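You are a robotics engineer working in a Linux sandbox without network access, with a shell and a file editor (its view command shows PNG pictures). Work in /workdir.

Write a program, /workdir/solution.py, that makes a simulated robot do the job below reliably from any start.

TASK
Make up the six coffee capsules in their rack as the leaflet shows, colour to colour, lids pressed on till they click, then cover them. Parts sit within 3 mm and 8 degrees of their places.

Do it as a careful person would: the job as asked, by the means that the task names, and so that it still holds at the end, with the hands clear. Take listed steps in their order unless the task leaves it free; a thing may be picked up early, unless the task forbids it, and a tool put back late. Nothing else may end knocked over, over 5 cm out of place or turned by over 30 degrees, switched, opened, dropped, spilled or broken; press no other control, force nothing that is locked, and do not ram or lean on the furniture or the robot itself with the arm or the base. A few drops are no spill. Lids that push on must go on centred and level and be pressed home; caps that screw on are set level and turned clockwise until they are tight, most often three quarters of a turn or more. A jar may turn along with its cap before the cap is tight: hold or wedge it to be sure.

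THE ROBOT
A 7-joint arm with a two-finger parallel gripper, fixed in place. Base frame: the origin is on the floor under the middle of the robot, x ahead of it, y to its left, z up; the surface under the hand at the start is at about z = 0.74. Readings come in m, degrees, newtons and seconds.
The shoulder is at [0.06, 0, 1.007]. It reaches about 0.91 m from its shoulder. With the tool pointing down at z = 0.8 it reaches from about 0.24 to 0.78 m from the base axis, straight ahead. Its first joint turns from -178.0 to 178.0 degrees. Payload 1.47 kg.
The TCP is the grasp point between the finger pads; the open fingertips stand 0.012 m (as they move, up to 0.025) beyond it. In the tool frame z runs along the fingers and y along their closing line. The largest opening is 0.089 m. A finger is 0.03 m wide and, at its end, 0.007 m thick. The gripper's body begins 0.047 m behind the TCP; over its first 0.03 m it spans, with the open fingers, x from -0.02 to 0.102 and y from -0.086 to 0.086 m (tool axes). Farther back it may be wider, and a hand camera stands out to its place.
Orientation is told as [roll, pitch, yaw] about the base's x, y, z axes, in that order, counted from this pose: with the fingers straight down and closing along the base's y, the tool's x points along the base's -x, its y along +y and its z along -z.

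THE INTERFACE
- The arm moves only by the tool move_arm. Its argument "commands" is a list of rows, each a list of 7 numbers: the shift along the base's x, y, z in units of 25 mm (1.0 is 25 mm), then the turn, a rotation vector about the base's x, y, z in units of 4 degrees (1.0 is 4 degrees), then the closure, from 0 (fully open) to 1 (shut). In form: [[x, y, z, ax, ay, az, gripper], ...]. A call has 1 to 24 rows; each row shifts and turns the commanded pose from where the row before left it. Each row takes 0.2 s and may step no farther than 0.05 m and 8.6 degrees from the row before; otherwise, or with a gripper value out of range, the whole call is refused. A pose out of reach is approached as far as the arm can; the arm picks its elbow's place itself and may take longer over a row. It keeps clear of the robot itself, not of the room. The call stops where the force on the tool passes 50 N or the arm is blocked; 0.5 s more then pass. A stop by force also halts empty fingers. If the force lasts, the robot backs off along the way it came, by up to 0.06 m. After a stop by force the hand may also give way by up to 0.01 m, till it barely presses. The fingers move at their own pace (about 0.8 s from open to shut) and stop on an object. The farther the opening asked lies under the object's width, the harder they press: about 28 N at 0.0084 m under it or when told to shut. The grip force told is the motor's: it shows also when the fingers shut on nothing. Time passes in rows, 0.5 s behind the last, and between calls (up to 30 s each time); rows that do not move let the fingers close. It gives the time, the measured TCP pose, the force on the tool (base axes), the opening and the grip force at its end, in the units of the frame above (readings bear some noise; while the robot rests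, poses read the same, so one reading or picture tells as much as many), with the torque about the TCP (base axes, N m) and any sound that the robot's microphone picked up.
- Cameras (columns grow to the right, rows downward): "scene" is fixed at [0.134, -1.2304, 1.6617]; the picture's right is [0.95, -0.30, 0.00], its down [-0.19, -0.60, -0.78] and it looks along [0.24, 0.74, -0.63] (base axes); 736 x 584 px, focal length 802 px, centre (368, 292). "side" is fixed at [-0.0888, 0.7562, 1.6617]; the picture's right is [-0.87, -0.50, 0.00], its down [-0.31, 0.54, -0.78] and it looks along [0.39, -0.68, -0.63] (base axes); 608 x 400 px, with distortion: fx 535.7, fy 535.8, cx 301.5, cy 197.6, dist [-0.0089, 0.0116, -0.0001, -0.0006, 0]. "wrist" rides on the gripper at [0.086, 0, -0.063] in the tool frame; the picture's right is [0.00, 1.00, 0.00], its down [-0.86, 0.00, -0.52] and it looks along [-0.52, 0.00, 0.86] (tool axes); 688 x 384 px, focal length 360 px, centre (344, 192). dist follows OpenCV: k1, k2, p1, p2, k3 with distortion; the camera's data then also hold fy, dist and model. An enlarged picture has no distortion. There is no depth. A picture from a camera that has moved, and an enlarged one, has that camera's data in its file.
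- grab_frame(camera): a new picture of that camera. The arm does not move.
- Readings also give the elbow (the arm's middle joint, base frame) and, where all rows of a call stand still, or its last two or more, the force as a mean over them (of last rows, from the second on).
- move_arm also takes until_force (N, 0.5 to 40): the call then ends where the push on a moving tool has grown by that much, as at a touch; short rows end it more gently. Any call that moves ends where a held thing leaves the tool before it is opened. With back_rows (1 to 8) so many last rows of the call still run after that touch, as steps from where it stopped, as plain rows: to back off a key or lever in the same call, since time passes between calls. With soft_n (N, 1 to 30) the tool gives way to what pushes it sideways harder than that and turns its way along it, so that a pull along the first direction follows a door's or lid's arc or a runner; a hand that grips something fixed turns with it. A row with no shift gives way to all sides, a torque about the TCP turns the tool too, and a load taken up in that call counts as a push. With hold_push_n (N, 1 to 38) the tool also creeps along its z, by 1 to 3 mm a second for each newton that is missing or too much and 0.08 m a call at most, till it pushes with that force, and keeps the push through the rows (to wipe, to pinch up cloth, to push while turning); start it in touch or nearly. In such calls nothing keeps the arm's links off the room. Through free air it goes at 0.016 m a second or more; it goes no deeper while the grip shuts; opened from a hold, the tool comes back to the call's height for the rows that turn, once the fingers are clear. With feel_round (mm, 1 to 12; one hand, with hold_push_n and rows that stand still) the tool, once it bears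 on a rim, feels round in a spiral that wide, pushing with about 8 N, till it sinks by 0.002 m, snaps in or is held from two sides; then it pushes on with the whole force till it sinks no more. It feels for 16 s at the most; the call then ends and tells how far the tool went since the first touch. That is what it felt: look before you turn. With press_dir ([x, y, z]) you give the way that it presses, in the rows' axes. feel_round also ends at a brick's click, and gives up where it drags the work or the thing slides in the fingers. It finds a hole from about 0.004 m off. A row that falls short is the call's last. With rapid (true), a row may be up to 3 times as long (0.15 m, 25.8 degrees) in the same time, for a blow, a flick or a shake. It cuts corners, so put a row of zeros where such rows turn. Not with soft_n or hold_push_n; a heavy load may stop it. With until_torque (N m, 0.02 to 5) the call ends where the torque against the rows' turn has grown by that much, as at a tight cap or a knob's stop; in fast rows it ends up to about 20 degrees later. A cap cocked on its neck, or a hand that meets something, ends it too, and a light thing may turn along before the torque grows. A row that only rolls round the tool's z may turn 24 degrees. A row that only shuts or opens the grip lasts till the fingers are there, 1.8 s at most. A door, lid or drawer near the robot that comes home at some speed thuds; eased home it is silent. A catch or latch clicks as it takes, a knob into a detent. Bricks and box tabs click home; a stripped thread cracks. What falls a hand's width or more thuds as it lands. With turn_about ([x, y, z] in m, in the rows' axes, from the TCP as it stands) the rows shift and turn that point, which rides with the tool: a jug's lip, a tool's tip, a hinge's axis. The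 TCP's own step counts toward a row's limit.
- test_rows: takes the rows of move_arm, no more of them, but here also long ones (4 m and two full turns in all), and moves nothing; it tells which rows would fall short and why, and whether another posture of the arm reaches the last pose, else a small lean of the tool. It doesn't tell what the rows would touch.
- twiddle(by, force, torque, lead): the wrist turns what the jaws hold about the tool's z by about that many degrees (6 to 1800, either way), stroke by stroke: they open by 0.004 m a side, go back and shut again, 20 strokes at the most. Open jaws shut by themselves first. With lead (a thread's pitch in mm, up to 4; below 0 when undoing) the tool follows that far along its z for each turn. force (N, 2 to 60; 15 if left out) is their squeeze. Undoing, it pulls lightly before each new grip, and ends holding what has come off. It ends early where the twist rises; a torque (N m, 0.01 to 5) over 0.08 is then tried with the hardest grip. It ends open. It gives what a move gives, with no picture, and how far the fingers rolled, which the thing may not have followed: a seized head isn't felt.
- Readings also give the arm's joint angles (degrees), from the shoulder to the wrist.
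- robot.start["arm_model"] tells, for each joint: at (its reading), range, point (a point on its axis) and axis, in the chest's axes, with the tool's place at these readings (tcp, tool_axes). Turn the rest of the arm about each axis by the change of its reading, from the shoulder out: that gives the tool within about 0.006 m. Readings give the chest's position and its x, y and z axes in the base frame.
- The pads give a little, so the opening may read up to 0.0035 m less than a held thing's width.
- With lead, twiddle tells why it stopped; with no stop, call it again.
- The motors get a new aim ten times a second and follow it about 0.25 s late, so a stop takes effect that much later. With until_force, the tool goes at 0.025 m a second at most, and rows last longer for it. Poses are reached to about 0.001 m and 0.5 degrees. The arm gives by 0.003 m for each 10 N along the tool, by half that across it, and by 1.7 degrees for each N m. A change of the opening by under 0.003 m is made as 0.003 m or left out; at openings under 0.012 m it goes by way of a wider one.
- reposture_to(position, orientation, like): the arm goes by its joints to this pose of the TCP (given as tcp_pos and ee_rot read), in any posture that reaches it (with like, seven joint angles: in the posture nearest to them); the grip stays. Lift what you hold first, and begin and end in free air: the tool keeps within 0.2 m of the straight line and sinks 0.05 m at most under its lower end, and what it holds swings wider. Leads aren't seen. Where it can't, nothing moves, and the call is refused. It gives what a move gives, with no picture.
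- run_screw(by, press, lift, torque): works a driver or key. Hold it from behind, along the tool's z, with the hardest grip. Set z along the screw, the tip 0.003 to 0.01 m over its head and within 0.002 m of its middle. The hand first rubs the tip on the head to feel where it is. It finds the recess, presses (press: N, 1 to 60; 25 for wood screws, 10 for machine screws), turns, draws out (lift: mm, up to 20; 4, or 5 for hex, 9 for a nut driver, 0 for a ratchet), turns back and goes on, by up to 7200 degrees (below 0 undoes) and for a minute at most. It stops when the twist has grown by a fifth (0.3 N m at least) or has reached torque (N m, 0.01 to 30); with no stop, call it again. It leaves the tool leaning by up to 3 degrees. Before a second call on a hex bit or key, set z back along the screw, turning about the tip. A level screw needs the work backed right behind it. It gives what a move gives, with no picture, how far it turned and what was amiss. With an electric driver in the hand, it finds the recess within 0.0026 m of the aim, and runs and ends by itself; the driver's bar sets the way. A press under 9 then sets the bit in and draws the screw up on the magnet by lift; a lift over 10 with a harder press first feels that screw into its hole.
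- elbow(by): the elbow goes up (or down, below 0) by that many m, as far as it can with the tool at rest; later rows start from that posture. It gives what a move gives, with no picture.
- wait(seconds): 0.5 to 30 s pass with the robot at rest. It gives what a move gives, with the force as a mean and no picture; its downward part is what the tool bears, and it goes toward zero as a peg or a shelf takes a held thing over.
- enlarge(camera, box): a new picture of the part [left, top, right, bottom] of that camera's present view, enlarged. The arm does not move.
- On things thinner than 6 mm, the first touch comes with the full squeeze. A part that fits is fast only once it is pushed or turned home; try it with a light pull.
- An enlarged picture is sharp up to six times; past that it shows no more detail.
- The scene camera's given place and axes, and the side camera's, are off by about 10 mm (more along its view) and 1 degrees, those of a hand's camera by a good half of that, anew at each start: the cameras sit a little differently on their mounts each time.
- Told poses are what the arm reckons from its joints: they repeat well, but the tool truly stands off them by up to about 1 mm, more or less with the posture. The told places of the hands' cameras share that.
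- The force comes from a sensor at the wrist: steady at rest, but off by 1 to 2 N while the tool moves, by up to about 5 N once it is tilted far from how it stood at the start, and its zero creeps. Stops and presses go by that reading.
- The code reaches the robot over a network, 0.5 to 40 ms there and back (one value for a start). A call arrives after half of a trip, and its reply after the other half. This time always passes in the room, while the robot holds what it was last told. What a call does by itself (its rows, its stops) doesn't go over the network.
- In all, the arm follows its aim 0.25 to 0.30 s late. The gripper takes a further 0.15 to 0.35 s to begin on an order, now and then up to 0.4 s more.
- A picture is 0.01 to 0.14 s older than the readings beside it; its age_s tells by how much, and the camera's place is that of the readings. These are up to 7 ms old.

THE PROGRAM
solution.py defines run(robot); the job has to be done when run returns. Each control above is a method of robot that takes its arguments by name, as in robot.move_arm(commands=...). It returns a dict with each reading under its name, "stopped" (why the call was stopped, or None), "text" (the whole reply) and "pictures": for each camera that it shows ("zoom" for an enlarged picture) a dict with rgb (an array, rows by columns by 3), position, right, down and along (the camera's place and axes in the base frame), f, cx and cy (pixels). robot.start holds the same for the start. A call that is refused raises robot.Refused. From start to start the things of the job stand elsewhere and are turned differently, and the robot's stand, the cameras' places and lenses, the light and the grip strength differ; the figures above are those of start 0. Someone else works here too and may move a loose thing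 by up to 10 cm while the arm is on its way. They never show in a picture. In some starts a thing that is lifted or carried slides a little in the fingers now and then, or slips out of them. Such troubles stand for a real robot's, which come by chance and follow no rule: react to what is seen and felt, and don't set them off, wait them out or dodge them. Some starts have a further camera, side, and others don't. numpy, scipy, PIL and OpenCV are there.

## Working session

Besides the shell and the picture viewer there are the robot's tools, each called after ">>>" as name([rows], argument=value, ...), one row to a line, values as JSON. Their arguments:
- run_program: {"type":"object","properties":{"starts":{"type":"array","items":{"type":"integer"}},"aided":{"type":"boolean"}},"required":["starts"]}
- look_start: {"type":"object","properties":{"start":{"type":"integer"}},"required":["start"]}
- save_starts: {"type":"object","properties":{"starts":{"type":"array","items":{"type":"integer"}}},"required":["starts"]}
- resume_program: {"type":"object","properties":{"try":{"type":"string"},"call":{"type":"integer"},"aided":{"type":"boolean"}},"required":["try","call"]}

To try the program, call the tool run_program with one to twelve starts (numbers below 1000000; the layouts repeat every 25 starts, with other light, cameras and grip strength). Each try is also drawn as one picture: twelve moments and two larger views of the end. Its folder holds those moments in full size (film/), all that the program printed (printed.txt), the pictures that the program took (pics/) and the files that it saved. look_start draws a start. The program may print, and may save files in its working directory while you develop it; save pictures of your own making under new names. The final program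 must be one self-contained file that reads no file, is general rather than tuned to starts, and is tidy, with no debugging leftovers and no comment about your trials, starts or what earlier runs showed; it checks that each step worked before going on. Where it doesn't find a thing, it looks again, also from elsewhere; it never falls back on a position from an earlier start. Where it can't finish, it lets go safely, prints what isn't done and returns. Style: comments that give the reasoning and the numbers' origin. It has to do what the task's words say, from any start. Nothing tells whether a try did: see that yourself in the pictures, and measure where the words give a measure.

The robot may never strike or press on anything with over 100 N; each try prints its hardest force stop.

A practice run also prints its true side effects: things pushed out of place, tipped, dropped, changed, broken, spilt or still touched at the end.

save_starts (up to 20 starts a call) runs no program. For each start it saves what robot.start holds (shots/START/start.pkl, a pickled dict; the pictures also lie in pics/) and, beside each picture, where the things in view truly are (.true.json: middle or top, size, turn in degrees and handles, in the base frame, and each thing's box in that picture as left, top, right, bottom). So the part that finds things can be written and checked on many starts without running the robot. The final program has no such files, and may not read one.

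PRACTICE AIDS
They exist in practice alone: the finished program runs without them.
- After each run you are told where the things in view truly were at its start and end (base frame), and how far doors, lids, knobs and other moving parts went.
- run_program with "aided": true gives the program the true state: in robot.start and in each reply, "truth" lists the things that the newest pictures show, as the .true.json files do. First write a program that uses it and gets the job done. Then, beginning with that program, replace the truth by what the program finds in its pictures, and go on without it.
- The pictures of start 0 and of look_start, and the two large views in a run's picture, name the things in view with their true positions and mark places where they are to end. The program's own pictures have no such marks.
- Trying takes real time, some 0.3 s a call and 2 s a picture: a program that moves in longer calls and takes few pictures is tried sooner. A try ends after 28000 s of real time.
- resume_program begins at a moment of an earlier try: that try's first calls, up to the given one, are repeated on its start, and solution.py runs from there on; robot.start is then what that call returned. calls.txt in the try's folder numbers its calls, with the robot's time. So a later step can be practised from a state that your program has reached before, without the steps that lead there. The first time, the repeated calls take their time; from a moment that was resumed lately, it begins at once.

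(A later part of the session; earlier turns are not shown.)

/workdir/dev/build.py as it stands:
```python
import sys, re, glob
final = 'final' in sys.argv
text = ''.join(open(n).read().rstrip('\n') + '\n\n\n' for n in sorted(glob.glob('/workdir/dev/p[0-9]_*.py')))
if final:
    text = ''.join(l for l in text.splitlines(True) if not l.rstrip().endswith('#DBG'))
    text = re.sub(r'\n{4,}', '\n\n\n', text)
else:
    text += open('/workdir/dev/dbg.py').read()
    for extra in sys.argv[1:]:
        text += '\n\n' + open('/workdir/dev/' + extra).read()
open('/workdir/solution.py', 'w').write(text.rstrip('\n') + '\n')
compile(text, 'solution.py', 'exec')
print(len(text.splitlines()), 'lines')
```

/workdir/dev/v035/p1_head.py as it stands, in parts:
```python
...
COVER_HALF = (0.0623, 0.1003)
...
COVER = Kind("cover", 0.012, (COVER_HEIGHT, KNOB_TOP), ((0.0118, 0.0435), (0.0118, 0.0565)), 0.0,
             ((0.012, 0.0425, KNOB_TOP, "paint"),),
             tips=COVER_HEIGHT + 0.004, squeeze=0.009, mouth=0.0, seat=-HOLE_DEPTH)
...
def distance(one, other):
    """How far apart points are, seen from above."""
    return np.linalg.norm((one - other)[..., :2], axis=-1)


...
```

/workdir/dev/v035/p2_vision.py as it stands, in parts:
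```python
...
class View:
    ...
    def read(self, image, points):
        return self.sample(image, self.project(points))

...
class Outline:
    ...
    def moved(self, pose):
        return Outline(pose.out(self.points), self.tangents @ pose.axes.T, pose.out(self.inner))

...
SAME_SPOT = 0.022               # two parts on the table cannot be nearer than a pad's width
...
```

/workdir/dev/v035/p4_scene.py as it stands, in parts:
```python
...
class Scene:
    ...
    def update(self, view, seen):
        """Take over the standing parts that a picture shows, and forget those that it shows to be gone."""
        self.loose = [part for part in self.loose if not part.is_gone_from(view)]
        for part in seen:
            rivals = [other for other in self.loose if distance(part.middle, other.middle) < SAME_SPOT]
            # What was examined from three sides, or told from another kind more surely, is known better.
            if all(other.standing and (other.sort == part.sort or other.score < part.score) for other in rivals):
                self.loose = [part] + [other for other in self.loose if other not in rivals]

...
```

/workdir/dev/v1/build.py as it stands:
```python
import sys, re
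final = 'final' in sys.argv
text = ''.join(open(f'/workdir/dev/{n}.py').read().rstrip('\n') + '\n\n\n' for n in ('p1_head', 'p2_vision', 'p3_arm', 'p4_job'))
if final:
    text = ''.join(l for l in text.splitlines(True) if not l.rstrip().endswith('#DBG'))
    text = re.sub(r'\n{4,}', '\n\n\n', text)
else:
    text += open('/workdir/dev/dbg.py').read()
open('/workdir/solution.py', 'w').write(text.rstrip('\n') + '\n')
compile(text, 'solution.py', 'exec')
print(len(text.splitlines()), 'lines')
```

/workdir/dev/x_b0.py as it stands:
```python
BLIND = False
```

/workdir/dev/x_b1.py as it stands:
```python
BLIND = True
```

```bash
cd /workdir/dev; cut -c1-170 ../runs/039_start18/dev.txt | head -40; python3 build.py x_b1.py x_stale.py
```

```text
[0] == search gold lid
[0]    stance [-55.751, 0.576, 0.93, 180.0, 0.0] cost 0.0 room 0.142
[3] hints 0.84 [-118. -271.   -6.]
[3]    stance [-57.603, 0.566, 0.865, 261.675, 0.0] cost 1.6 room 0.108
[6]    stance [-55.928, 0.552, 0.865, 180.0, 0.0] cost 0.0 room 0.102
[8]    stance [-54.252, 0.566, 0.865, 98.325, 0.0] cost 1.6 room 0.084
[10] stray gold lid 0.85 at [-118. -272.   -2.] tilt 91 mouth -0.09 truth (array([-0.5, -0.6,  0.7]), 90)
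[10] == take gold lid False
[10]    stance None cost inf room 0.084
[10]    stance [-56.216, 0.548, 0.77, 187.009, 50.0] cost 76.3 room 0.001
[16]    stance [-56.441, 0.469, 0.763, 252.684, 70.0] cost 71.9 room 0.051
[16] track 3 room 0.040
[25] == search gold lid
[25]    stance [-53.759, 0.484, 0.93, 180.0, 0.0] cost 0.0 room 0.140
[28] == take gold lid True
[28]    stance [-55.883, 0.47, 0.766, 180.0, 0.0] cost 0.0 room 0.039
[31] saw gold lid (1.0, array([ 0.322 , -0.3884,  0.7441])) mouth -0.22
[31]    stance [-56.001, 0.468, 0.766, 180.0, 0.0] cost 0.0 room 0.040
[35]    truth pick: off [-1.9  0.4  0.9] tilt 0
[35] load 0.57 shift [ 0.6 -0.   0. ] yaw 0.0
[36]    stance [-26.215, 0.452, 0.833, 180.0, 0.0] cost 0.0 room 0.030
[36] track 11 room 0.031
[38]    truth insert: off [-1.8  0.2  1.4] tilt 0
[38] load 0.57 shift [0.  0.  0.4] yaw 0.0
[38] rack 0.76 [-1.  -0.1  0. ] -0.07
[40] touch gold lid short 0.3 of 4.8
[44] placed gold lid 0.74
[54] press first 0.1 last -1.9 push [-5.6  3.2 23.7] True
[56] == take cover True
[56]    stance [-47.842, 0.754, 0.806, 180.0, 12.0] cost 26.5 room 0.002
[59] saw cover (np.float64(0.89), array([ 0.4912, -0.5116,  0.7864])) mouth -0.24
[59]    stance [-49.877, 0.669, 0.805, 180.0, 0.0] cost 11.2 room 0.004
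[64]    truth pick: off [0.6 0.2 0.9] tilt 0
[64] twist 0.6
[64] load 0.32 shift [ 1.2 -0.   0. ] yaw 0.0
[65]    stance [-24.791, 0.479, 0.873, 136.185, -0.2] cost 0.4 room 0.066
[69]    truth insert: off [-1.5 -0.1  0.7] tilt 0
[69] twist 0.0
[69] load 0.52 shift [0.  0.  0.9] yaw 0.0
[71] touch cover short 0.7 of 12.0
2047 lines
```

>>> resume_program(try="035_start18", call=418, aided=true)

```text
start 18: the program ran to its end; ended at 766 s after 179 calls; force stops 0; side effects: none; picture: runs/040_start18/film.png
truly, at the start (base frame, m): red capsule cup middle [0.297, -0.117, 0.753], turned -3.0 degrees; red coffee pad middle [0.39, 0.033, 0.749], turned 172.0 degrees; red capsule cup middle [0.278, 0.083, 0.753], turned 111.0 degrees; red coffee pad middle [0.45, 0.114, 0.749], turned -71.0 degrees; gold capsule cup middle [0.44, 0.0, 0.753], turned 17.0 degrees; gold coffee pad middle [0.319, 0.142, 0.749], turned -104.0 degrees; gold capsule cup middle [0.584, 0.108, 0.753], turned -53.0 degrees; gold coffee pad middle [0.339, 0.064, 0.749], turned 11.0 degrees; teal capsule cup middle [0.311, -0.254, 0.753], turned 98.0 degrees; teal coffee pad middle [0.593, -0.037, 0.749], turned 144.0 degrees; teal capsule cup middle [0.321, -0.06, 0.753], turned 154.0 degrees; teal coffee pad middle [0.346, 0.015, 0.749], turned 91.0 degrees; clear cover middle [0.575, -0.56, 0.769], turned -71.0 degrees; red capsule lid middle [0.65, -0.253, 0.745], turned -78.0 degrees; red capsule lid middle [0.304, -0.413, 0.745], turned -21.0 degrees; gold capsule lid middle [0.398, -0.642, 0.745], turned 106.0 degrees
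truly, at the end (base frame, m): red capsule cup middle [0.465, -0.134, 0.763], turned 40.0 degrees; red capsule cup middle [0.526, -0.135, 0.763], turned 74.0 degrees; gold capsule cup middle [0.525, -0.2, 0.763], turned -6.0 degrees; gold coffee pad middle [0.466, -0.2, 0.763], turned -158.0 degrees; gold capsule cup middle [0.465, -0.2, 0.763], turned -91.0 degrees; teal capsule cup middle [0.465, -0.266, 0.763], turned 110.0 degrees; clear cover middle [0.495, -0.2, 0.779], turned -90.0 degrees; red capsule lid middle [0.465, -0.134, 0.775], turned -94.0 degrees; red capsule lid middle [0.526, -0.135, 0.775], turned 22.0 degrees; gold capsule lid middle [0.465, -0.2, 0.775], turned -165.0 degrees; gold capsule lid middle [0.525, -0.2, 0.775], turned 16.0 degrees; teal capsule lid middle [0.525, -0.266, 0.775], turned -174.0 degrees; teal capsule lid middle [0.465, -0.266, 0.775], turned -56.0 degrees; filling rack middle [0.485, -0.2, 0.751], turned -90.0 degrees; leaflet middle [0.835, -0.139, 0.873], turned -97.0 degrees
Setback: the fingers met something on their way to the gold lid.
Setback: the arm stopped on its way (stopped in row 6: the held thing left the tool; the commanded pose is now the measured one).
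Setback: the cover is no longer where it was.
[]
```

```bash
cd /workdir/dev; cut -c1-170 ../runs/040_start18/dev.txt | grep -v "truth \(pick\|insert\)\|track\|load \|rack 0" | head -90
```

```text
[0] == search gold lid
[0]    stance [-55.751, 0.576, 0.93, 180.0, 0.0] cost 0.0 room 0.142
[3] hints 0.84 [-119. -270.  -10.]
[3]    stance [-57.667, 0.564, 0.861, 261.681, 0.0] cost 1.6 room 0.107
[6]    stance [-55.985, 0.55, 0.861, 180.0, 0.0] cost 0.0 room 0.101
[8]    stance [-54.304, 0.564, 0.861, 98.319, 0.0] cost 1.6 room 0.082
[10] stray gold lid 0.81 at [-117. -272.   -1.] tilt 91 mouth -0.09 truth (array([-1.4, -0.5, -0.6]), 90)
[10] == take gold lid False
[10]    stance [-55.882, 0.57, 0.774, 180.178, 0.0] cost 0.0 room 0.053
[15]    stance [-51.148, 0.563, 1.031, 275.266, 0.0] cost 1.5 room 0.235
[18]    stance [-60.616, 0.563, 1.031, 84.734, 0.0] cost 1.5 room 0.239
[21] TROUBLE the fingers met something on their way to the gold lid (tool in rack [-160. -291.  269.])
[21] == search gold lid
[21]    stance [-55.882, 0.577, 0.931, 180.0, 0.0] cost 0.0 room 0.130
[24] hints 0.88 [-119. -270.   -9.]
[24]    stance [-54.248, 0.564, 0.862, 98.319, 0.0] cost 1.6 room 0.062
[27]    stance [-55.929, 0.55, 0.862, 180.0, 0.0] cost 0.0 room 0.062
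[29]    stance [-57.609, 0.564, 0.862, 261.681, 0.0] cost 1.6 room 0.069
[31] stray gold lid 0.86 at [-117. -272.   -0.] tilt 92 mouth -0.09 truth (array([-0.6,  0.3, -1.1]), 90)
[31] == take gold lid False
[31]    stance [-56.243, 0.548, 0.773, 186.543, 40.0] cost 68.2 room 0.001
[37]    stance [-56.608, 0.469, 0.762, 252.851, 70.0] cost 66.8 room 0.055
[46] == search gold lid
[46]    stance [-53.77, 0.484, 0.933, 180.0, 0.0] cost 0.0 room 0.145
[49] == take gold lid True
[49]    stance [-55.371, 0.467, 0.766, 180.0, 0.0] cost 0.0 room 0.038
[52] saw gold lid (1.0, array([ 0.3245, -0.3833,  0.7441])) mouth -0.21
[52]    stance [-55.386, 0.466, 0.766, 180.0, 0.0] cost 0.0 room 0.038
[57]    stance [-26.215, 0.452, 0.834, 180.0, -0.2] cost 0.0 room 0.031
[58] TROUBLE the arm stopped on its way (stopped in row 6: the held thing left the tool; the commanded pose is now the measured one) (tool in rack [-130.  -56.   72.])
[58]    stance [-24.622, 0.506, 0.981, 180.0, 0.0] cost 0.2 room 0.175
[61] rack 1.00 [-0.2 -0.3  0. ] 0.06
[61] == search gold lid
[61]    stance [-39.947, 0.406, 0.929, 180.0, 0.0] cost 0.2 room 0.132
[64] hints -0.61 [-30.  -0.  14.]
[64]    stance [-46.737, 0.393, 1.029, 86.79, 0.0] cost 1.8 room 0.233
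[67] == take gold lid True
[67]    stance [-43.533, 0.521, 0.766, 200.0, 0.0] cost 0.5 room 0.011
[70] saw None None mouth None
[70]    stance [-45.344, 0.524, 0.854, 281.81, 0.0] cost 2.4 room 0.057
[73]    stance [-43.533, 0.504, 0.854, 180.0, 0.0] cost 0.2 room 0.061
[75]    stance [-41.703, 0.518, 0.854, 98.169, 0.0] cost 2.5 room 0.064
[77] stray gold lid 0.82 at [ -59. -157.  -16.] tilt 172 mouth 0.20 truth (array([-0.6, -0.8, -0.5]), 180)
[77]    stance [-43.774, 0.516, 0.769, 40.291, -30.0] cost 74.3 room 0.009
[83]    stance [-56.738, 0.468, 0.762, 252.98, 70.0] cost 84.7 room 0.056
[93] == search gold lid
[93]    stance [-53.762, 0.484, 0.933, 180.0, 0.0] cost 0.2 room 0.145
[96] hints 0.88 [-156. -181.  -11.]
[96]    stance [-51.676, 0.47, 0.86, 97.984, 0.0] cost 2.5 room 0.080
[99]    stance [-53.692, 0.456, 0.86, 180.0, 0.0] cost 0.2 room 0.105
[101]    stance [-55.684, 0.476, 0.86, 281.991, 0.0] cost 2.4 room 0.081
[103] stray gold lid 0.81 at [-153. -183.   -1.] tilt 90 mouth -0.01 truth (array([-0.8,  0.2, -0.2]), 90)
[103] == take gold lid False
[103]    stance [-53.28, 0.477, 0.774, 254.565, -10.0] cost 2.0 room 0.025
[109]    stance [-55.246, 0.472, 0.762, 251.488, 70.0] cost 20.6 room 0.047
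[118] == search gold lid
[118]    stance [-53.736, 0.484, 0.928, 180.0, 0.0] cost 0.2 room 0.140
[121] == take gold lid True
[121]    stance [-53.985, 0.48, 0.766, 200.0, 0.0] cost 0.4 room 0.037
[124] saw gold lid (0.97, array([ 0.3409, -0.3881,  0.7441])) mouth -0.16
[124]    stance [-54.108, 0.479, 0.766, 200.0, 0.0] cost 0.4 room 0.037
[129]    stance [-26.279, 0.452, 0.833, 150.021, 0.0] cost 0.6 room 0.029
[133] touch gold lid short 0.8 of 4.8
[137] placed gold lid 0.60
[147] press first 0.1 last -1.8 push [-4.7  2.7 22.5] True
[149] == take cover True
[149]    stance [-47.842, 0.754, 0.806, 180.0, 12.0] cost 26.5 room 0.002
[152] saw None None mouth None
[152]    stance [-43.058, 0.722, 0.873, 115.216, 30.0] cost 6.2 room 0.069
[155]    stance [-47.842, 0.71, 0.888, 180.0, 15.0] cost 1.5 room 0.065
[158]    stance [-52.627, 0.722, 0.873, 244.784, 30.0] cost 6.2 room 0.053
[161] stray cover -1.00 at [  68. -362. -149.] tilt 0 mouth -0.90 truth (array([-68.8,  46.8, 156.9]), 0)
[161] TROUBLE the cover is no longer where it was (tool in rack [   2. -376.  112.])
[161] == take cover True
[161]    stance [-49.667, 0.672, 0.805, 180.0, 0.0] cost 0.0 room 0.174
[164] saw cover (1.0, array([ 0.4944, -0.5141,  0.7864])) mouth -0.08
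[164]    stance [-49.805, 0.673, 0.805, 180.0, 0.0] cost 0.0 room 0.176
[168] twist 0.0
[169]    stance [-24.646, 0.479, 0.873, 136.763, 0.0] cost 0.4 room 0.066
[171] twist 0.0
[173] touch cover short 0.1 of 12.0
[177] cover after (1.0, array([ 0.001 , -0.001 ,  0.0353]), -0.2880100654146105)
```

```bash
cd /workdir/dev; python3 - <<'E'
p='p4_scene.py'; s=open(p).read()
a='''            rivals = [other for other in self.loose if distance(part.middle, other.middle) < SAME_SPOT]
'''
b='''            # A cover that would overlap this one is the same, where it stood before it was moved.
            rivals = [other for other in self.loose if distance(part.middle, other.middle)
                      < (2 * COVER_HALF[0] if part.kind is other.kind is COVER else SAME_SPOT)]
'''
assert s.count(a)==1
open(p,'w').write(s.replace(a,b))
E
python3 build.py x_b0.py x_stale.py
```

```text
2049 lines
```

>>> resume_program(try="035_start18", call=418, aided=true)

```text
start 18: the program ran to its end; ended at 632 s after 95 calls; force stops 0; side effects: none; picture: runs/041_start18/film.png
truly, at the start (base frame, m): red capsule cup middle [0.297, -0.117, 0.753], turned -3.0 degrees; red coffee pad middle [0.39, 0.033, 0.749], turned 172.0 degrees; red capsule cup middle [0.278, 0.083, 0.753], turned 111.0 degrees; red coffee pad middle [0.45, 0.114, 0.749], turned -71.0 degrees; gold capsule cup middle [0.44, 0.0, 0.753], turned 17.0 degrees; gold coffee pad middle [0.319, 0.142, 0.749], turned -104.0 degrees; gold capsule cup middle [0.584, 0.108, 0.753], turned -53.0 degrees; gold coffee pad middle [0.339, 0.064, 0.749], turned 11.0 degrees; teal capsule cup middle [0.311, -0.254, 0.753], turned 98.0 degrees; teal coffee pad middle [0.593, -0.037, 0.749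], turned 144.0 degrees; teal capsule cup middle [0.321, -0.06, 0.753], turned 154.0 degrees; teal coffee pad middle [0.346, 0.015, 0.749], turned 91.0 degrees; clear cover middle [0.575, -0.56, 0.769], turned -71.0 degrees; red capsule lid middle [0.65, -0.253, 0.745], turned -78.0 degrees; red capsule lid middle [0.304, -0.413, 0.745], turned -21.0 degrees; gold capsule lid middle [0.398, -0.642, 0.745], turned 106.0 degrees
truly, at the end (base frame, m): red capsule cup middle [0.465, -0.134, 0.763], turned 40.0 degrees; red capsule cup middle [0.526, -0.135, 0.763], turned 74.0 degrees; gold capsule cup middle [0.525, -0.2, 0.763], turned -6.0 degrees; gold coffee pad middle [0.465, -0.2, 0.763], turned -157.0 degrees; gold capsule cup middle [0.465, -0.2, 0.763], turned -90.0 degrees; teal capsule cup middle [0.465, -0.266, 0.763], turned 110.0 degrees; clear cover middle [0.495, -0.201, 0.779], turned -90.0 degrees; red capsule lid middle [0.465, -0.134, 0.775], turned -94.0 degrees; red capsule lid middle [0.526, -0.135, 0.775], turned 22.0 degrees; gold capsule lid middle [0.465, -0.2, 0.775], turned 6.0 degrees; gold capsule lid middle [0.525, -0.2, 0.775], turned 16.0 degrees; teal capsule lid middle [0.525, -0.266, 0.775], turned -174.0 degrees; teal capsule lid middle [0.465, -0.266, 0.775], turned -56.0 degrees; filling rack middle [0.485, -0.2, 0.751], turned -90.0 degrees; leaflet middle [0.835, -0.139, 0.873], turned -97.0 degrees
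[]
```

```bash
cd /workdir/dev; cut -c1-170 ../runs/041_start18/dev.txt | grep  "==\|stray\|saw\|TROUB\|cover"; python3 build.py
```

```text
[0] == search gold lid
[10] stray gold lid 0.82 at [-117. -272.   -2.] tilt 91 mouth -0.09 truth (array([-1.2, -0.5,  0.5]), 90)
[10] == take gold lid False
[13] saw cover (1.0, array([ 0.4902, -0.5114,  0.7864])) mouth -0.09
[24] == take gold lid False
[36] == search gold lid
[39] == take gold lid True
[42] saw gold lid (1.0, array([ 0.3695, -0.4743,  0.7441])) mouth -0.19
[67] == search cover
[77] stray cover -1.00 at [ 27. 265.  27.] tilt 0 mouth -0.03 truth (array([  3.1,   0.2, -19.6]), 0)
[77] == take cover True
[80] saw cover (1.0, array([0.524 , 0.066 , 0.7864])) mouth -0.01
[89] touch cover short 0.1 of 12.0
[93] cover after (1.0, array([ 0.0011, -0.0013,  0.0353]), 0.046102017611460155)
2026 lines
```

>>> run_program(starts=[237,238,239,240,241,242,243,244,245,246,247,248], aided=true)

```text
start 237: the program ran to its end; ended at 697 s after 544 calls; force stops 0; side effects: none; picture: runs/042_start237/film.png
truly, at the start (base frame, m): red capsule cup middle [0.414, 0.006, 0.753], turned -74.0 degrees; red coffee pad middle [0.631, 0.27, 0.749], turned 22.0 degrees; red capsule cup middle [0.715, 0.12, 0.753], turned 2.0 degrees; red coffee pad middle [0.496, 0.245, 0.749], turned -102.0 degrees; gold capsule cup middle [0.367, 0.095, 0.753], turned 10.0 degrees; gold coffee pad middle [0.426, 0.128, 0.749], turned 75.0 degrees; gold capsule cup middle [0.487, 0.061, 0.753], turned 2.0 degrees; gold coffee pad middle [0.308, 0.088, 0.749], turned -90.0 degrees; teal capsule cup middle [0.321, -0.011, 0.753], turned -139.0 degrees; teal coffee pad middle [0.364, -0.171, 0.749], turned -19.0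 degrees; teal capsule cup middle [0.628, -0.014, 0.753], turned 20.0 degrees; teal coffee pad middle [0.492, 0.314, 0.749], turned 78.0 degrees; clear cover middle [0.591, -0.406, 0.769], turned -119.0 degrees; red capsule lid middle [0.633, -0.202, 0.745], turned 105.0 degrees; red capsule lid middle [0.324, -0.257, 0.745], turned 61.0 degrees; gold capsule lid middle [0.427, -0.378, 0.745], turned 76.0 degrees
truly, at the end (base frame, m): red capsule cup middle [0.525, -0.083, 0.763], turned 34.0 degrees; red coffee pad middle [0.466, -0.084, 0.763], turned -23.0 degrees; red capsule cup middle [0.466, -0.084, 0.763], turned -26.0 degrees; red coffee pad middle [0.524, -0.084, 0.763], turned -139.0 degrees; gold capsule cup middle [0.524, -0.15, 0.763], turned -39.0 degrees; gold coffee pad middle [0.465, -0.151, 0.763], turned 38.0 degrees; gold capsule cup middle [0.465, -0.15, 0.763], turned -27.0 degrees; gold coffee pad middle [0.524, -0.15, 0.763], turned -125.0 degrees; teal capsule cup middle [0.525, -0.216, 0.763], turned -160.0 degrees; teal coffee pad middle [0.526, -0.216, 0.763], turned -13.0 degrees; teal capsule cup middle [0.466, -0.216, 0.763], turned -7.0 degrees; teal coffee pad middle [0.466, -0.215, 0.763], turned 13.0 degrees; clear cover middle [0.495, -0.15, 0.779], turned -90.0 degrees; red capsule lid middle [0.466, -0.084, 0.775], turned 113.0 degrees; red capsule lid middle [0.525, -0.083, 0.775], turned 95.0 degrees; gold capsule lid middle [0.465, -0.15, 0.775], turned 109.0 degrees
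Setback: the arm stopped on its way (stopped in row 4: the held thing left the tool; the commanded pose is now the measured one).
Setback: the arm stopped on its way (stopped in row 4: the held thing left the tool; the commanded pose is now the measured one).
Setback: the arm stopped on its way (stopped in row 6: the held thing left the tool; the commanded pose is now the measured one).
Setback: the arm stopped on its way (stopped in row 9: the held thing left the tool; the commanded pose is now the measured one).
Done: six cups, pads and clicked lids are in the rack, under the cover.

start 238: the program ran to its end; ended at 565 s after 457 calls; force stops 0; side effects: none; picture: runs/042_start238/film.png
truly, at the start (base frame, m): red capsule cup middle [0.365, 0.293, 0.753], turned 78.0 degrees; red coffee pad middle [0.376, 0.216, 0.749], turned -118.0 degrees; red capsule cup middle [0.559, 0.128, 0.753], turned 167.0 degrees; red coffee pad middle [0.367, -0.202, 0.749], turned 74.0 degrees; gold capsule cup middle [0.631, 0.202, 0.753], turned -123.0 degrees; gold coffee pad middle [0.577, -0.006, 0.749], turned 65.0 degrees; gold capsule cup middle [0.44, 0.102, 0.753], turned 119.0 degrees; gold coffee pad middle [0.345, 0.066, 0.749], turned -73.0 degrees; teal capsule cup middle [0.643, -0.088, 0.753], turned 145.0 degrees; teal coffee pad middle [0.323, 0.203, 0.749], turned 169.0 degrees; teal capsule cup middle [0.553, 0.286, 0.753], turned 131.0 degrees; teal coffee pad middle [0.641, -0.026, 0.749], turned -38.0 degrees; clear cover middle [0.612, -0.496, 0.769], turned -111.0 degrees; red capsule lid middle [0.619, -0.16, 0.745], turned 43.0 degrees; red capsule lid middle [0.43, -0.501, 0.745], turned -55.0 degrees; gold capsule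 lid middle [0.393, -0.576, 0.745], turned 63.0 degrees
truly, at the end (base frame, m): red capsule cup middle [0.525, -0.084, 0.763], turned 24.0 degrees; red coffee pad middle [0.465, -0.084, 0.763], turned -164.0 degrees; red capsule cup middle [0.465, -0.084, 0.763], turned 146.0 degrees; red coffee pad middle [0.524, -0.083, 0.763], turned 96.0 degrees; gold capsule cup middle [0.465, -0.15, 0.763], turned -163.0 degrees; gold coffee pad middle [0.465, -0.15, 0.763], turned 45.0 degrees; gold capsule cup middle [0.525, -0.15, 0.763], turned 83.0 degrees; gold coffee pad middle [0.524, -0.15, 0.763], turned -105.0 degrees; teal capsule cup middle [0.465, -0.216, 0.763], turned 126.0 degrees; teal coffee pad middle [0.524, -0.216, 0.763], turned 106.0 degrees; teal capsule cup middle [0.525, -0.216, 0.763], turned 77.0 degrees; teal coffee pad middle [0.465, -0.216, 0.763], turned -63.0 degrees; clear cover middle [0.495, -0.15, 0.779], turned -90.0 degrees; red capsule lid middle [0.525, -0.084, 0.775], turned 49.0 degrees; red capsule lid middle [0.465, -0.084, 0.775], turned -14.0 degrees; gold capsule lid middle [0.465, -0.15, 0.775], turned 103.0 degrees
Setback: the arm stopped on its way (stopped in row 24: the held thing left the tool; the commanded pose is now the measured one).
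Setback: the arm stopped on its way (stopped in row 6: the held thing left the tool; the commanded pose is now the measured one).
Done: six cups, pads and clicked lids are in the rack, under the cover.

start 239: the program ran to its end; ended at 560 s after 442 calls; force stops 0; side effects: none; picture: runs/042_start239/film.png
truly, at the start (base frame, m): red capsule cup middle [0.288, 0.368, 0.753], turned -79.0 degrees; red coffee pad middle [0.409, 0.463, 0.749], turned 148.0 degrees; red capsule cup middle [0.262, 0.496, 0.753], turned 26.0 degrees; red coffee pad middle [0.305, 0.551, 0.749], turned 140.0 degrees; gold capsule cup middle [0.443, 0.148, 0.753], turned 144.0 degrees; gold coffee pad middle [0.174, 0.394, 0.749], turned 19.0 degrees; gold capsule cup middle [0.134, 0.585, 0.753], turned 140.0 degrees; gold coffee pad middle [0.226, 0.248, 0.749], turned 105.0 degrees; teal capsule cup middle [0.356, 0.194, 0.753], turned -75.0 degrees; teal coffee pad middle [0.394, 0.111, 0.749], turned -95.0 degrees; teal capsule cup middle [0.13, 0.663, 0.753], turned 53.0 degrees; teal coffee pad middle [0.381, 0.597, 0.749], turned 78.0 degrees; clear cover middle [0.702, 0.118, 0.769], turned -99.0 degrees; red capsule lid middle [0.549, 0.017, 0.745], turned -119.0 degrees; red capsule lid middle [0.318, 0.255, 0.745], turned 90.0 degrees; gold capsule lid middle [0.443, 0.057, 0.745], turned 171.0 degrees
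truly, at the end (base frame, m): red capsule cup middle [0.431, 0.383, 0.763], turned -91.0 degrees; red coffee pad middle [0.431, 0.382, 0.763], turned 89.0 degrees; red capsule cup middle [0.388, 0.34, 0.763], turned 2.0 degrees; red coffee pad middle [0.388, 0.34, 0.763], turned 124.0 degrees; gold capsule cup middle [0.477, 0.335, 0.763], turned 163.0 degrees; gold coffee pad middle [0.435, 0.294, 0.763], turned -19.0 degrees; gold capsule cup middle [0.436, 0.294, 0.763], turned 95.0 degrees; gold coffee pad middle [0.476, 0.335, 0.763], turned 89.0 degrees; teal capsule cup middle [0.524, 0.289, 0.763], turned -30.0 degrees; teal coffee pad middle [0.524, 0.288, 0.763], turned -80.0 degrees; teal capsule cup middle [0.481, 0.246, 0.763], turned 0.0 degrees; teal coffee pad middle [0.481, 0.245, 0.763], turned 40.0 degrees; clear cover middle [0.456, 0.315, 0.779], turned -45.0 degrees; red capsule lid middle [0.388, 0.34, 0.775], turned -76.0 degrees; red capsule lid middle [0.431, 0.383, 0.775], turned 91.0 degrees; gold capsule lid middle [0.477, 0.335, 0.775], turned -159.0 degrees
Setback: the fingers missed the teal cup.
Done: six cups, pads and clicked lids are in the rack, under the cover.

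start 240: the program ran to its end; ended at 545 s after 446 calls; force stops 0; side effects: none; picture: runs/042_start240/film.png
truly, at the start (base frame, m): red capsule cup middle [0.303, -0.198, 0.753], turned 108.0 degrees; red coffee pad middle [0.381, 0.162, 0.749], turned 168.0 degrees; red capsule cup middle [0.475, 0.236, 0.753], turned -96.0 degrees; red coffee pad middle [0.685, 0.248, 0.749], turned -89.0 degrees; gold capsule cup middle [0.481, 0.098, 0.753], turned -63.0 degrees; gold coffee pad middle [0.313, 0.233, 0.749], turned -123.0 degrees; gold capsule cup middle [0.599, 0.067, 0.753], turned 109.0 degrees; gold coffee pad middle [0.426, 0.283, 0.749], turned 87.0 degrees; teal capsule cup middle [0.607, -0.243, 0.753], turned -23.0 degrees; teal coffee pad middle [0.301, -0.021, 0.749], turned 9.0 degrees; teal capsule cup middle [0.657, -0.125, 0.753], turned -30.0 degrees; teal coffee pad middle [0.687, 0.081, 0.749], turned -122.0 degrees; clear cover middle [0.573, -0.462, 0.769], turned 1.0 degrees; red capsule lid middle [0.419, -0.542, 0.745], turned -38.0 degrees; red capsule lid middle [0.301, -0.083, 0.745], turned 72.0 degrees; gold capsule lid middle [0.463, -0.357, 0.745], turned -86.0 degrees
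truly, at the end (base frame, m): red capsule cup middle [0.524, -0.035, 0.763], turned 143.0 degrees; red coffee pad middle [0.524, -0.034, 0.763], turned 142.0 degrees; red capsule cup middle [0.465, -0.034, 0.763], turned -132.0 degrees; red coffee pad middle [0.464, -0.035, 0.763], turned -115.0 degrees; gold capsule cup middle [0.524, -0.1, 0.763], turned -81.0 degrees; gold coffee pad middle [0.525, -0.1, 0.763], turned 179.0 degrees; gold capsule cup middle [0.466, -0.1, 0.763], turned 93.0 degrees; gold coffee pad middle [0.465, -0.1, 0.763], turned 43.0 degrees; teal capsule cup middle [0.525, -0.166, 0.763], turned -18.0 degrees; teal coffee pad middle [0.526, -0.166, 0.763], turned -8.0 degrees; teal capsule cup middle [0.464, -0.166, 0.763], turned -80.0 degrees; teal coffee pad middle [0.465, -0.167, 0.763], turned -145.0 degrees; clear cover middle [0.495, -0.101, 0.779], turned 90.0 degrees; red capsule lid middle [0.465, -0.034, 0.775], turned -16.0 degrees; red capsule lid middle [0.524, -0.035, 0.775], turned 94.0 degrees; gold capsule lid middle [0.466, -0.1, 0.775], turned -59.0 degrees
Setback: the arm stopped on its way (stopped in row 4: the held thing left the tool; the commanded pose is now the measured one).
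Setback: the fingers missed the teal cup.
Done: six cups, pads and clicked lids are in the rack, under the cover.

start 241: the program ran to its end; ended at 536 s after 424 calls; force stops 0; side effects: none; picture: runs/042_start241/film.png
truly, at the start (base frame, m): red capsule cup middle [0.469, 0.228, 0.753], turned 89.0 degrees; red coffee pad middle [0.473, 0.318, 0.749], turned -68.0 degrees; red capsule cup middle [0.268, -0.053, 0.753], turned -28.0 degrees; red coffee pad middle [0.252, -0.137, 0.749], turned 37.0 degrees; gold capsule cup middle [0.393, 0.032, 0.753], turned -79.0 degrees; gold coffee pad middle [0.299, -0.19, 0.749], turned -57.0 degrees; gold capsule cup middle [0.311, 0.022, 0.753], turned 126.0 degrees; gold coffee pad middle [0.622, -0.203, 0.749], turned 121.0 degrees; teal capsule cup middle [0.498, 0.019, 0.753], turned -94.0 degrees; teal coffee pad middle [0.629, 0.266, 0.749], turned -160.0 degrees; teal capsule cup middle [0.536, 0.101, 0.753], turned -172.0 degrees; teal coffee pad middle [0.279, 0.176, 0.749], turned 99.0 degrees; clear cover middle [0.549, -0.481, 0.769], turned 105.0 degrees; red capsule lid middle [0.372, -0.316, 0.745], turned -79.0 degrees; red capsule lid middle [0.298, -0.412, 0.745], turned 112.0 degrees; gold capsule lid middle [0.437, -0.299, 0.745], turned -169.0 degrees
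truly, at the end (base frame, m): red capsule cup middle [0.416, -0.084, 0.763], turned 46.0 degrees; red coffee pad middle [0.416, -0.084, 0.763], turned -115.0 degrees; red capsule cup middle [0.476, -0.084, 0.763], turned -25.0 degrees; red coffee pad middle [0.476, -0.084, 0.763], turned 64.0 degrees; gold capsule cup middle [0.416, -0.151, 0.763], turned -107.0 degrees; gold coffee pad middle [0.475, -0.15, 0.763], turned -31.0 degrees; gold capsule cup middle [0.476, -0.15, 0.763], turned 102.0 degrees; gold coffee pad middle [0.415, -0.151, 0.763], turned 145.0 degrees; teal capsule cup middle [0.476, -0.216, 0.763], turned -123.0 degrees; teal coffee pad middle [0.415, -0.215, 0.763], turned 140.0 degrees; teal capsule cup middle [0.414, -0.216, 0.763], turned 143.0 degrees; teal coffee pad middle [0.475, -0.216, 0.763], turned 29.0 degrees; clear cover middle [0.445, -0.15, 0.779], turned 90.0 degrees; red capsule lid middle [0.476, -0.084, 0.775], turned -55.0 degrees; red capsule lid middle [0.416, -0.084, 0.775], turned 158.0 degrees; gold capsule lid middle [0.476, -0.15, 0.775], turned -130.0 degrees
Setback: the fingers missed the gold pad.
Done: six cups, pads and clicked lids are in the rack, under the cover.

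start 242: the program ran to its end; ended at 553 s after 440 calls; force stops 0; side effects: none; picture: runs/042_start242/film.png
truly, at the start (base frame, m): red capsule cup middle [0.363, 0.541, 0.753], turned 136.0 degrees; red coffee pad middle [0.287, 0.305, 0.749], turned -14.0 degrees; red capsule cup middle [0.198, 0.317, 0.753], turned -69.0 degrees; red coffee pad middle [0.284, 0.587, 0.749], turned -162.0 degrees; gold capsule cup middle [0.072, 0.504, 0.753], turned 11.0 degrees; gold coffee pad middle [0.149, 0.601, 0.749], turned -80.0 degrees; gold capsule cup middle [0.212, 0.499, 0.753], turned 117.0 degrees; gold coffee pad middle [0.032, 0.574, 0.749], turned 30.0 degrees; teal capsule cup middle [0.278, 0.46, 0.753], turned -166.0 degrees; teal coffee pad middle [0.217, 0.395, 0.749], turned 168.0 degrees; teal capsule cup middle [0.111, 0.389, 0.753], turned 148.0 degrees; teal coffee pad middle [0.228, 0.632, 0.749], turned 51.0 degrees; clear cover middle [0.68, 0.241, 0.769], turned 141.0 degrees; red capsule lid middle [0.361, 0.179, 0.745], turned 67.0 degrees; red capsule lid middle [0.465, 0.147, 0.745], turned -94.0 degrees; gold capsule lid middle [0.499, 0.005, 0.745], turned -164.0 degrees
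truly, at the end (base frame, m): red capsule cup middle [0.352, 0.375, 0.763], turned 126.0 degrees; red coffee pad middle [0.395, 0.418, 0.763], turned -16.0 degrees; red capsule cup middle [0.395, 0.417, 0.763], turned -84.0 degrees; red coffee pad middle [0.352, 0.375, 0.763], turned 176.0 degrees; gold capsule cup middle [0.442, 0.37, 0.763], turned -33.0 degrees; gold coffee pad middle [0.399, 0.33, 0.763], turned -118.0 degrees; gold capsule cup middle [0.4, 0.329, 0.763], turned 89.0 degrees; gold coffee pad middle [0.441, 0.37, 0.763], turned -17.0 degrees; teal capsule cup middle [0.447, 0.283, 0.763], turned 167.0 degrees; teal coffee pad middle [0.488, 0.324, 0.763], turned 139.0 degrees; teal capsule cup middle [0.488, 0.324, 0.763], turned 103.0 degrees; teal coffee pad middle [0.447, 0.283, 0.763], turned 12.0 degrees; clear cover middle [0.421, 0.35, 0.779], turned 135.0 degrees; red capsule lid middle [0.395, 0.417, 0.775], turned 88.0 degrees; red capsule lid middle [0.352, 0.375, 0.775], turned -62.0 degrees; gold capsule lid middle [0.442, 0.37, 0.775], turned -121.0 degrees
Setback: the arm stopped on its way (stopped in row 15: the held thing left the tool; the commanded pose is now the measured one).
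Done: six cups, pads and clicked lids are in the rack, under the cover.

start 243: the program ran to its end; ended at 597 s after 475 calls; force stops 0; side effects: none; picture: runs/042_start243/film.png
truly, at the start (base frame, m): red capsule cup middle [0.297, -0.117, 0.753], turned -3.0 degrees; red coffee pad middle [0.39, 0.033, 0.749], turned 172.0 degrees; red capsule cup middle [0.278, 0.083, 0.753], turned 111.0 degrees; red coffee pad middle [0.45, 0.114, 0.749], turned -71.0 degrees; gold capsule cup middle [0.44, 0.0, 0.753], turned 17.0 degrees; gold coffee pad middle [0.319, 0.142, 0.749], turned -104.0 degrees; gold capsule cup middle [0.584, 0.108, 0.753], turned -53.0 degrees; gold coffee pad middle [0.339, 0.064, 0.749], turned 11.0 degrees; teal capsule cup middle [0.311, -0.254, 0.753], turned 98.0 degrees; teal coffee pad middle [0.593, -0.037, 0.749], turned 144.0 degrees; teal capsule cup middle [0.321, -0.06, 0.753], turned 154.0 degrees; teal coffee pad middle [0.346, 0.015, 0.749], turned 91.0 degrees; clear cover middle [0.575, -0.56, 0.769], turned -71.0 degrees; red capsule lid middle [0.65, -0.253, 0.745], turned -78.0 degrees; red capsule lid middle [0.304, -0.413, 0.745], turned -21.0 degrees; gold capsule lid middle [0.398, -0.642, 0.745], turned 106.0 degrees
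truly, at the end (base frame, m): red capsule cup middle [0.465, -0.134, 0.763], turned 46.0 degrees; red coffee pad middle [0.526, -0.134, 0.763], turned 153.0 degrees; red capsule cup middle [0.526, -0.134, 0.763], turned 81.0 degrees; red coffee pad middle [0.465, -0.133, 0.763], turned -104.0 degrees; gold capsule cup middle [0.525, -0.2, 0.763], turned -82.0 degrees; gold coffee pad middle [0.465, -0.2, 0.763], turned -160.0 degrees; gold capsule cup middle [0.465, -0.2, 0.763], turned -91.0 degrees; gold coffee pad middle [0.526, -0.2, 0.763], turned -26.0 degrees; teal capsule cup middle [0.465, -0.266, 0.763], turned 110.0 degrees; teal coffee pad middle [0.465, -0.265, 0.763], turned 113.0 degrees; teal capsule cup middle [0.525, -0.266, 0.763], turned 136.0 degrees; teal coffee pad middle [0.525, -0.267, 0.763], turned 4.0 degrees; clear cover middle [0.496, -0.2, 0.779], turned -90.0 degrees; red capsule lid middle [0.465, -0.134, 0.775], turned -53.0 degrees; red capsule lid middle [0.526, -0.134, 0.775], turned 22.0 degrees; gold capsule lid middle [0.465, -0.2, 0.775], turned 142.0 degrees
Setback: the arm stopped on its way (stopped in row 14: the held thing left the tool; the commanded pose is now the measured one).
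Done: six cups, pads and clicked lids are in the rack, under the cover.

start 244: the program ran to its end; ended at 576 s after 449 calls; force stops 0; side effects: none; picture: runs/042_start244/film.png
truly, at the start (base frame, m): red capsule cup middle [0.572, 0.484, 0.753], turned -104.0 degrees; red coffee pad middle [0.388, 0.552, 0.749], turned 119.0 degrees; red capsule cup middle [0.319, 0.496, 0.753], turned -93.0 degrees; red coffee pad middle [0.099, 0.4, 0.749], turned 44.0 degrees; gold capsule cup middle [0.158, 0.497, 0.753], turned -76.0 degrees; gold coffee pad middle [0.493, 0.135, 0.749], turned 88.0 degrees; gold capsule cup middle [0.169, 0.608, 0.753], turned -88.0 degrees; gold coffee pad middle [0.272, 0.663, 0.749], turned -85.0 degrees; teal capsule cup middle [0.223, 0.309, 0.753], turned -82.0 degrees; teal coffee pad middle [0.266, 0.349, 0.749], turned 102.0 degrees; teal capsule cup middle [0.416, 0.659, 0.753], turned 80.0 degrees; teal coffee pad middle [0.056, 0.56, 0.749], turned -70.0 degrees; clear cover middle [0.696, 0.209, 0.769], turned 21.0 degrees; red capsule lid middle [0.433, 0.154, 0.745], turned 142.0 degrees; red capsule lid middle [0.458, 0.088, 0.745], turned 126.0 degrees; gold capsule lid middle [0.526, 0.026, 0.745], turned -64.0 degrees
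truly, at the end (base frame, m): red capsule cup middle [0.388, 0.339, 0.763], turned -61.0 degrees; red capsule cup middle [0.431, 0.382, 0.763], turned -112.0 degrees; red coffee pad middle [0.431, 0.381, 0.763], turned 5.0 degrees; gold capsule cup middle [0.477, 0.335, 0.763], turned -117.0 degrees; gold coffee pad middle [0.477, 0.335, 0.763], turned 111.0 degrees; gold capsule cup middle [0.435, 0.293, 0.763], turned -128.0 degrees; gold coffee pad middle [0.434, 0.292, 0.763], turned -113.0 degrees; teal capsule cup middle [0.524, 0.289, 0.763], turned -112.0 degrees; teal coffee pad middle [0.525, 0.288, 0.763], turned 74.0 degrees; teal capsule cup middle [0.483, 0.247, 0.763], turned 32.0 degrees; teal coffee pad middle [0.484, 0.247, 0.763], turned -135.0 degrees; clear cover middle [0.456, 0.316, 0.779], turned -45.0 degrees; red capsule lid middle [0.431, 0.382, 0.775], turned 165.0 degrees; red capsule lid middle [0.388, 0.339, 0.775], turned 158.0 degrees; gold capsule lid middle [0.477, 0.335, 0.775], turned -31.0 degrees; gold capsule lid middle [0.435, 0.293, 0.775], turned -90.0 degrees
Done: six cups, pads and clicked lids are in the rack, under the cover.

start 245: the program ran to its end; ended at 588 s after 464 calls; force stops 0; side effects: none; picture: runs/042_start245/film.png
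truly, at the start (base frame, m): red capsule cup middle [0.582, 0.45, 0.753], turned -162.0 degrees; red coffee pad middle [0.148, 0.466, 0.749], turned -28.0 degrees; red capsule cup middle [0.169, 0.406, 0.753], turned -110.0 degrees; red coffee pad middle [0.299, 0.398, 0.749], turned -68.0 degrees; gold capsule cup middle [0.432, 0.591, 0.753], turned -166.0 degrees; gold coffee pad middle [0.388, 0.708, 0.749], turned 9.0 degrees; gold capsule cup middle [0.472, 0.712, 0.753], turned 155.0 degrees; gold coffee pad middle [0.351, 0.244, 0.749], turned 84.0 degrees; teal capsule cup middle [0.497, 0.533, 0.753], turned -102.0 degrees; teal coffee pad middle [0.226, 0.356, 0.749], turned 98.0 degrees; teal capsule cup middle [0.211, 0.559, 0.753], turned -44.0 degrees; teal coffee pad middle [0.273, 0.535, 0.749], turned 89.0 degrees; clear cover middle [0.807, 0.146, 0.769], turned 2.0 degrees; red capsule lid middle [0.609, 0.102, 0.745], turned -95.0 degrees; red capsule lid middle [0.609, 0.25, 0.745], turned -76.0 degrees; gold capsule lid middle [0.627, -0.032, 0.745], turned 67.0 degrees
truly, at the end (base frame, m): red capsule cup middle [0.424, 0.375, 0.763], turned -153.0 degrees; red coffee pad middle [0.423, 0.374, 0.763], turned -58.0 degrees; red capsule cup middle [0.466, 0.417, 0.763], turned -140.0 degrees; red coffee pad middle [0.466, 0.418, 0.763], turned -78.0 degrees; gold capsule cup middle [0.513, 0.371, 0.763], turned 175.0 degrees; gold coffee pad middle [0.471, 0.329, 0.763], turned -17.0 degrees; gold capsule cup middle [0.471, 0.329, 0.763], turned 104.0 degrees; gold coffee pad middle [0.512, 0.371, 0.763], turned 82.0 degrees; teal capsule cup middle [0.517, 0.281, 0.763], turned -121.0 degrees; teal coffee pad middle [0.559, 0.325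, 0.763], turned 69.0 degrees; teal capsule cup middle [0.559, 0.324, 0.763], turned -85.0 degrees; teal coffee pad middle [0.518, 0.281, 0.763], turned 52.0 degrees; clear cover middle [0.491, 0.35, 0.779], turned -45.0 degrees; red capsule lid middle [0.466, 0.417, 0.775], turned -59.0 degrees; red capsule lid middle [0.424, 0.375, 0.775], turned -26.0 degrees; gold capsule lid middle [0.471, 0.329, 0.775], turned 109.0 degrees
Done: six cups, pads and clicked lids are in the rack, under the cover.

start 246: the program ran to its end; ended at 598 s after 483 calls; force stops 0; side effects: none; picture: runs/042_start246/film.png
truly, at the start (base frame, m): red capsule cup middle [0.382, 0.449, 0.753], turned 179.0 degrees; red coffee pad middle [0.483, 0.545, 0.749], turned -2.0 degrees; red capsule cup middle [0.316, 0.307, 0.753], turned -86.0 degrees; red coffee pad middle [0.55, 0.672, 0.749], turned -163.0 degrees; gold capsule cup middle [0.243, 0.609, 0.753], turned 156.0 degrees; gold coffee pad middle [0.33, 0.227, 0.749], turned 103.0 degrees; gold capsule cup middle [0.232, 0.404, 0.753], turned -141.0 degrees; gold coffee pad middle [0.256, 0.464, 0.749], turned 114.0 degrees; teal capsule cup middle [0.176, 0.543, 0.753], turned 8.0 degrees; teal coffee pad middle [0.055, 0.528, 0.749], turned -85.0 degrees; teal capsule cup middle [0.32, 0.545, 0.753], turned 154.0 degrees; teal coffee pad middle [0.401, 0.592, 0.749], turned 84.0 degrees; clear cover middle [0.644, 0.145, 0.769], turned -149.0 degrees; red capsule lid middle [0.826, 0.08, 0.745], turned -169.0 degrees; red capsule lid middle [0.473, 0.176, 0.745], turned 113.0 degrees; gold capsule lid middle [0.563, 0.015, 0.745], turned -133.0 degrees
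truly, at the end (base frame, m): red capsule cup middle [0.424, 0.375, 0.763], turned 180.0 degrees; red coffee pad middle [0.468, 0.418, 0.763], turned -11.0 degrees; red capsule cup middle [0.467, 0.418, 0.763], turned -43.0 degrees; red coffee pad middle [0.424, 0.376, 0.763], turned 122.0 degrees; gold capsule cup middle [0.471, 0.33, 0.763], turned 120.0 degrees; gold coffee pad middle [0.511, 0.372, 0.763], turned 99.0 degrees; gold capsule cup middle [0.512, 0.371, 0.763], turned -169.0 degrees; gold coffee pad middle [0.471, 0.329, 0.763], turned 86.0 degrees; teal capsule cup middle [0.559, 0.324, 0.763], turned -38.0 degrees; teal coffee pad middle [0.558, 0.324, 0.763], turned -141.0 degrees; teal capsule cup middle [0.517, 0.282, 0.763], turned 123.0 degrees; teal coffee pad middle [0.517, 0.283, 0.763], turned 54.0 degrees; clear cover middle [0.492, 0.349, 0.779], turned -45.0 degrees; red capsule lid middle [0.424, 0.375, 0.775], turned -127.0 degrees; red capsule lid middle [0.467, 0.418, 0.775], turned 136.0 degrees; gold capsule lid middle [0.471, 0.33, 0.775], turned -116.0 degrees
Setback: the fingers missed the red cup.
Done: six cups, pads and clicked lids are in the rack, under the cover.

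start 247: the program ran to its end; ended at 614 s after 462 calls; force stops 0; side effects: none; picture: runs/042_start247/film.png
truly, at the start (base frame, m): red capsule cup middle [0.212, 0.504, 0.753], turned 35.0 degrees; red coffee pad middle [0.144, 0.347, 0.749], turned 175.0 degrees; red capsule cup middle [0.599, 0.422, 0.753], turned -139.0 degrees; red coffee pad middle [0.315, 0.156, 0.749], turned 162.0 degrees; gold capsule cup middle [0.252, 0.417, 0.753], turned 133.0 degrees; gold coffee pad middle [0.283, 0.593, 0.749], turned 60.0 degrees; gold capsule cup middle [0.391, 0.351, 0.753], turned -2.0 degrees; gold coffee pad middle [0.462, 0.396, 0.749], turned 103.0 degrees; teal capsule cup middle [0.118, 0.522, 0.753], turned -51.0 degrees; teal coffee pad middle [0.345, 0.219, 0.749], turned 122.0 degrees; teal capsule cup middle [0.417, 0.451, 0.753], turned -131.0 degrees; teal coffee pad middle [0.309, 0.495, 0.749], turned -124.0 degrees; clear cover middle [0.766, 0.116, 0.769], turned 33.0 degrees; red capsule lid middle [0.652, -0.096, 0.745], turned -123.0 degrees; red capsule lid middle [0.574, 0.072, 0.745], turned -116.0 degrees; gold capsule lid middle [0.862, -0.019, 0.745], turned 44.0 degrees
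truly, at the end (base frame, m): red capsule cup middle [0.502, 0.312, 0.763], turned -3.0 degrees; red coffee pad middle [0.46, 0.269, 0.763], turned 138.0 degrees; red capsule cup middle [0.459, 0.27, 0.763], turned 175.0 degrees; red coffee pad middle [0.503, 0.312, 0.763], turned 167.0 degrees; gold capsule cup middle [0.548, 0.265, 0.763], turned 98.0 degrees; gold coffee pad middle [0.506, 0.223, 0.763], turned 17.0 degrees; gold capsule cup middle [0.506, 0.223, 0.763], turned -21.0 degrees; gold coffee pad middle [0.548, 0.264, 0.763], turned 84.0 degrees; teal capsule cup middle [0.594, 0.219, 0.763], turned -112.0 degrees; teal coffee pad middle [0.594, 0.219, 0.763], turned 105.0 degrees; teal capsule cup middle [0.552, 0.176, 0.763], turned -163.0 degrees; teal coffee pad middle [0.552, 0.177, 0.763], turned -171.0 degrees; clear cover middle [0.526, 0.245, 0.779], turned 135.0 degrees; red capsule lid middle [0.459, 0.27, 0.775], turned -80.0 degrees; red capsule lid middle [0.502, 0.312, 0.775], turned -78.0 degrees; gold capsule lid middle [0.506, 0.223, 0.775], turned 130.0 degrees
Done: six cups, pads and clicked lids are in the rack, under the cover.

start 248: the program ran to its end; ended at 510 s after 421 calls; force stops 0; side effects: none; picture: runs/042_start248/film.png
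truly, at the start (base frame, m): red capsule cup middle [0.307, 0.585, 0.753], turned -36.0 degrees; red coffee pad middle [0.385, 0.452, 0.749], turned 18.0 degrees; red capsule cup middle [0.254, 0.408, 0.753], turned -103.0 degrees; red coffee pad middle [0.417, 0.498, 0.749], turned 168.0 degrees; gold capsule cup middle [0.322, 0.262, 0.753], turned 53.0 degrees; gold coffee pad middle [0.037, 0.526, 0.749], turned 104.0 degrees; gold capsule cup middle [0.212, 0.467, 0.753], turned 4.0 degrees; gold coffee pad middle [0.393, 0.605, 0.749], turned 170.0 degrees; teal capsule cup middle [0.318, 0.494, 0.753], turned -139.0 degrees; teal coffee pad middle [0.414, 0.141, 0.749], turned 36.0 degrees; teal capsule cup middle [0.197, 0.55, 0.753], turned 163.0 degrees; teal coffee pad middle [0.282, 0.33, 0.749], turned 103.0 degrees; clear cover middle [0.79, 0.07, 0.769], turned 101.0 degrees; red capsule lid middle [0.636, 0.388, 0.745], turned -106.0 degrees; red capsule lid middle [0.454, 0.197, 0.745], turned 128.0 degrees; gold capsule lid middle [0.572, 0.03, 0.745], turned -158.0 degrees
truly, at the end (base frame, m): red capsule cup middle [0.424, 0.374, 0.763], turned -57.0 degrees; red coffee pad middle [0.467, 0.417, 0.763], turned 11.0 degrees; red capsule cup middle [0.467, 0.417, 0.763], turned -122.0 degrees; red coffee pad middle [0.424, 0.373, 0.763], turned 161.0 degrees; gold capsule cup middle [0.514, 0.371, 0.763], turned 47.0 degrees; gold coffee pad middle [0.513, 0.372, 0.763], turned 49.0 degrees; gold capsule cup middle [0.471, 0.329, 0.763], turned -28.0 degrees; gold coffee pad middle [0.472, 0.329, 0.763], turned 147.0 degrees; teal capsule cup middle [0.559, 0.324, 0.763], turned -168.0 degrees; teal coffee pad middle [0.56, 0.324,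 0.763], turned 43.0 degrees; teal capsule cup middle [0.518, 0.283, 0.763], turned 117.0 degrees; teal coffee pad middle [0.518, 0.283, 0.763], turned 78.0 degrees; clear cover middle [0.491, 0.349, 0.779], turned 135.0 degrees; red capsule lid middle [0.424, 0.374, 0.775], turned -94.0 degrees; red capsule lid middle [0.467, 0.417, 0.775], turned 148.0 degrees; gold capsule lid middle [0.471, 0.329, 0.775], turned -123.0 degrees
Done: six cups, pads and clicked lids are in the rack, under the cover.
```

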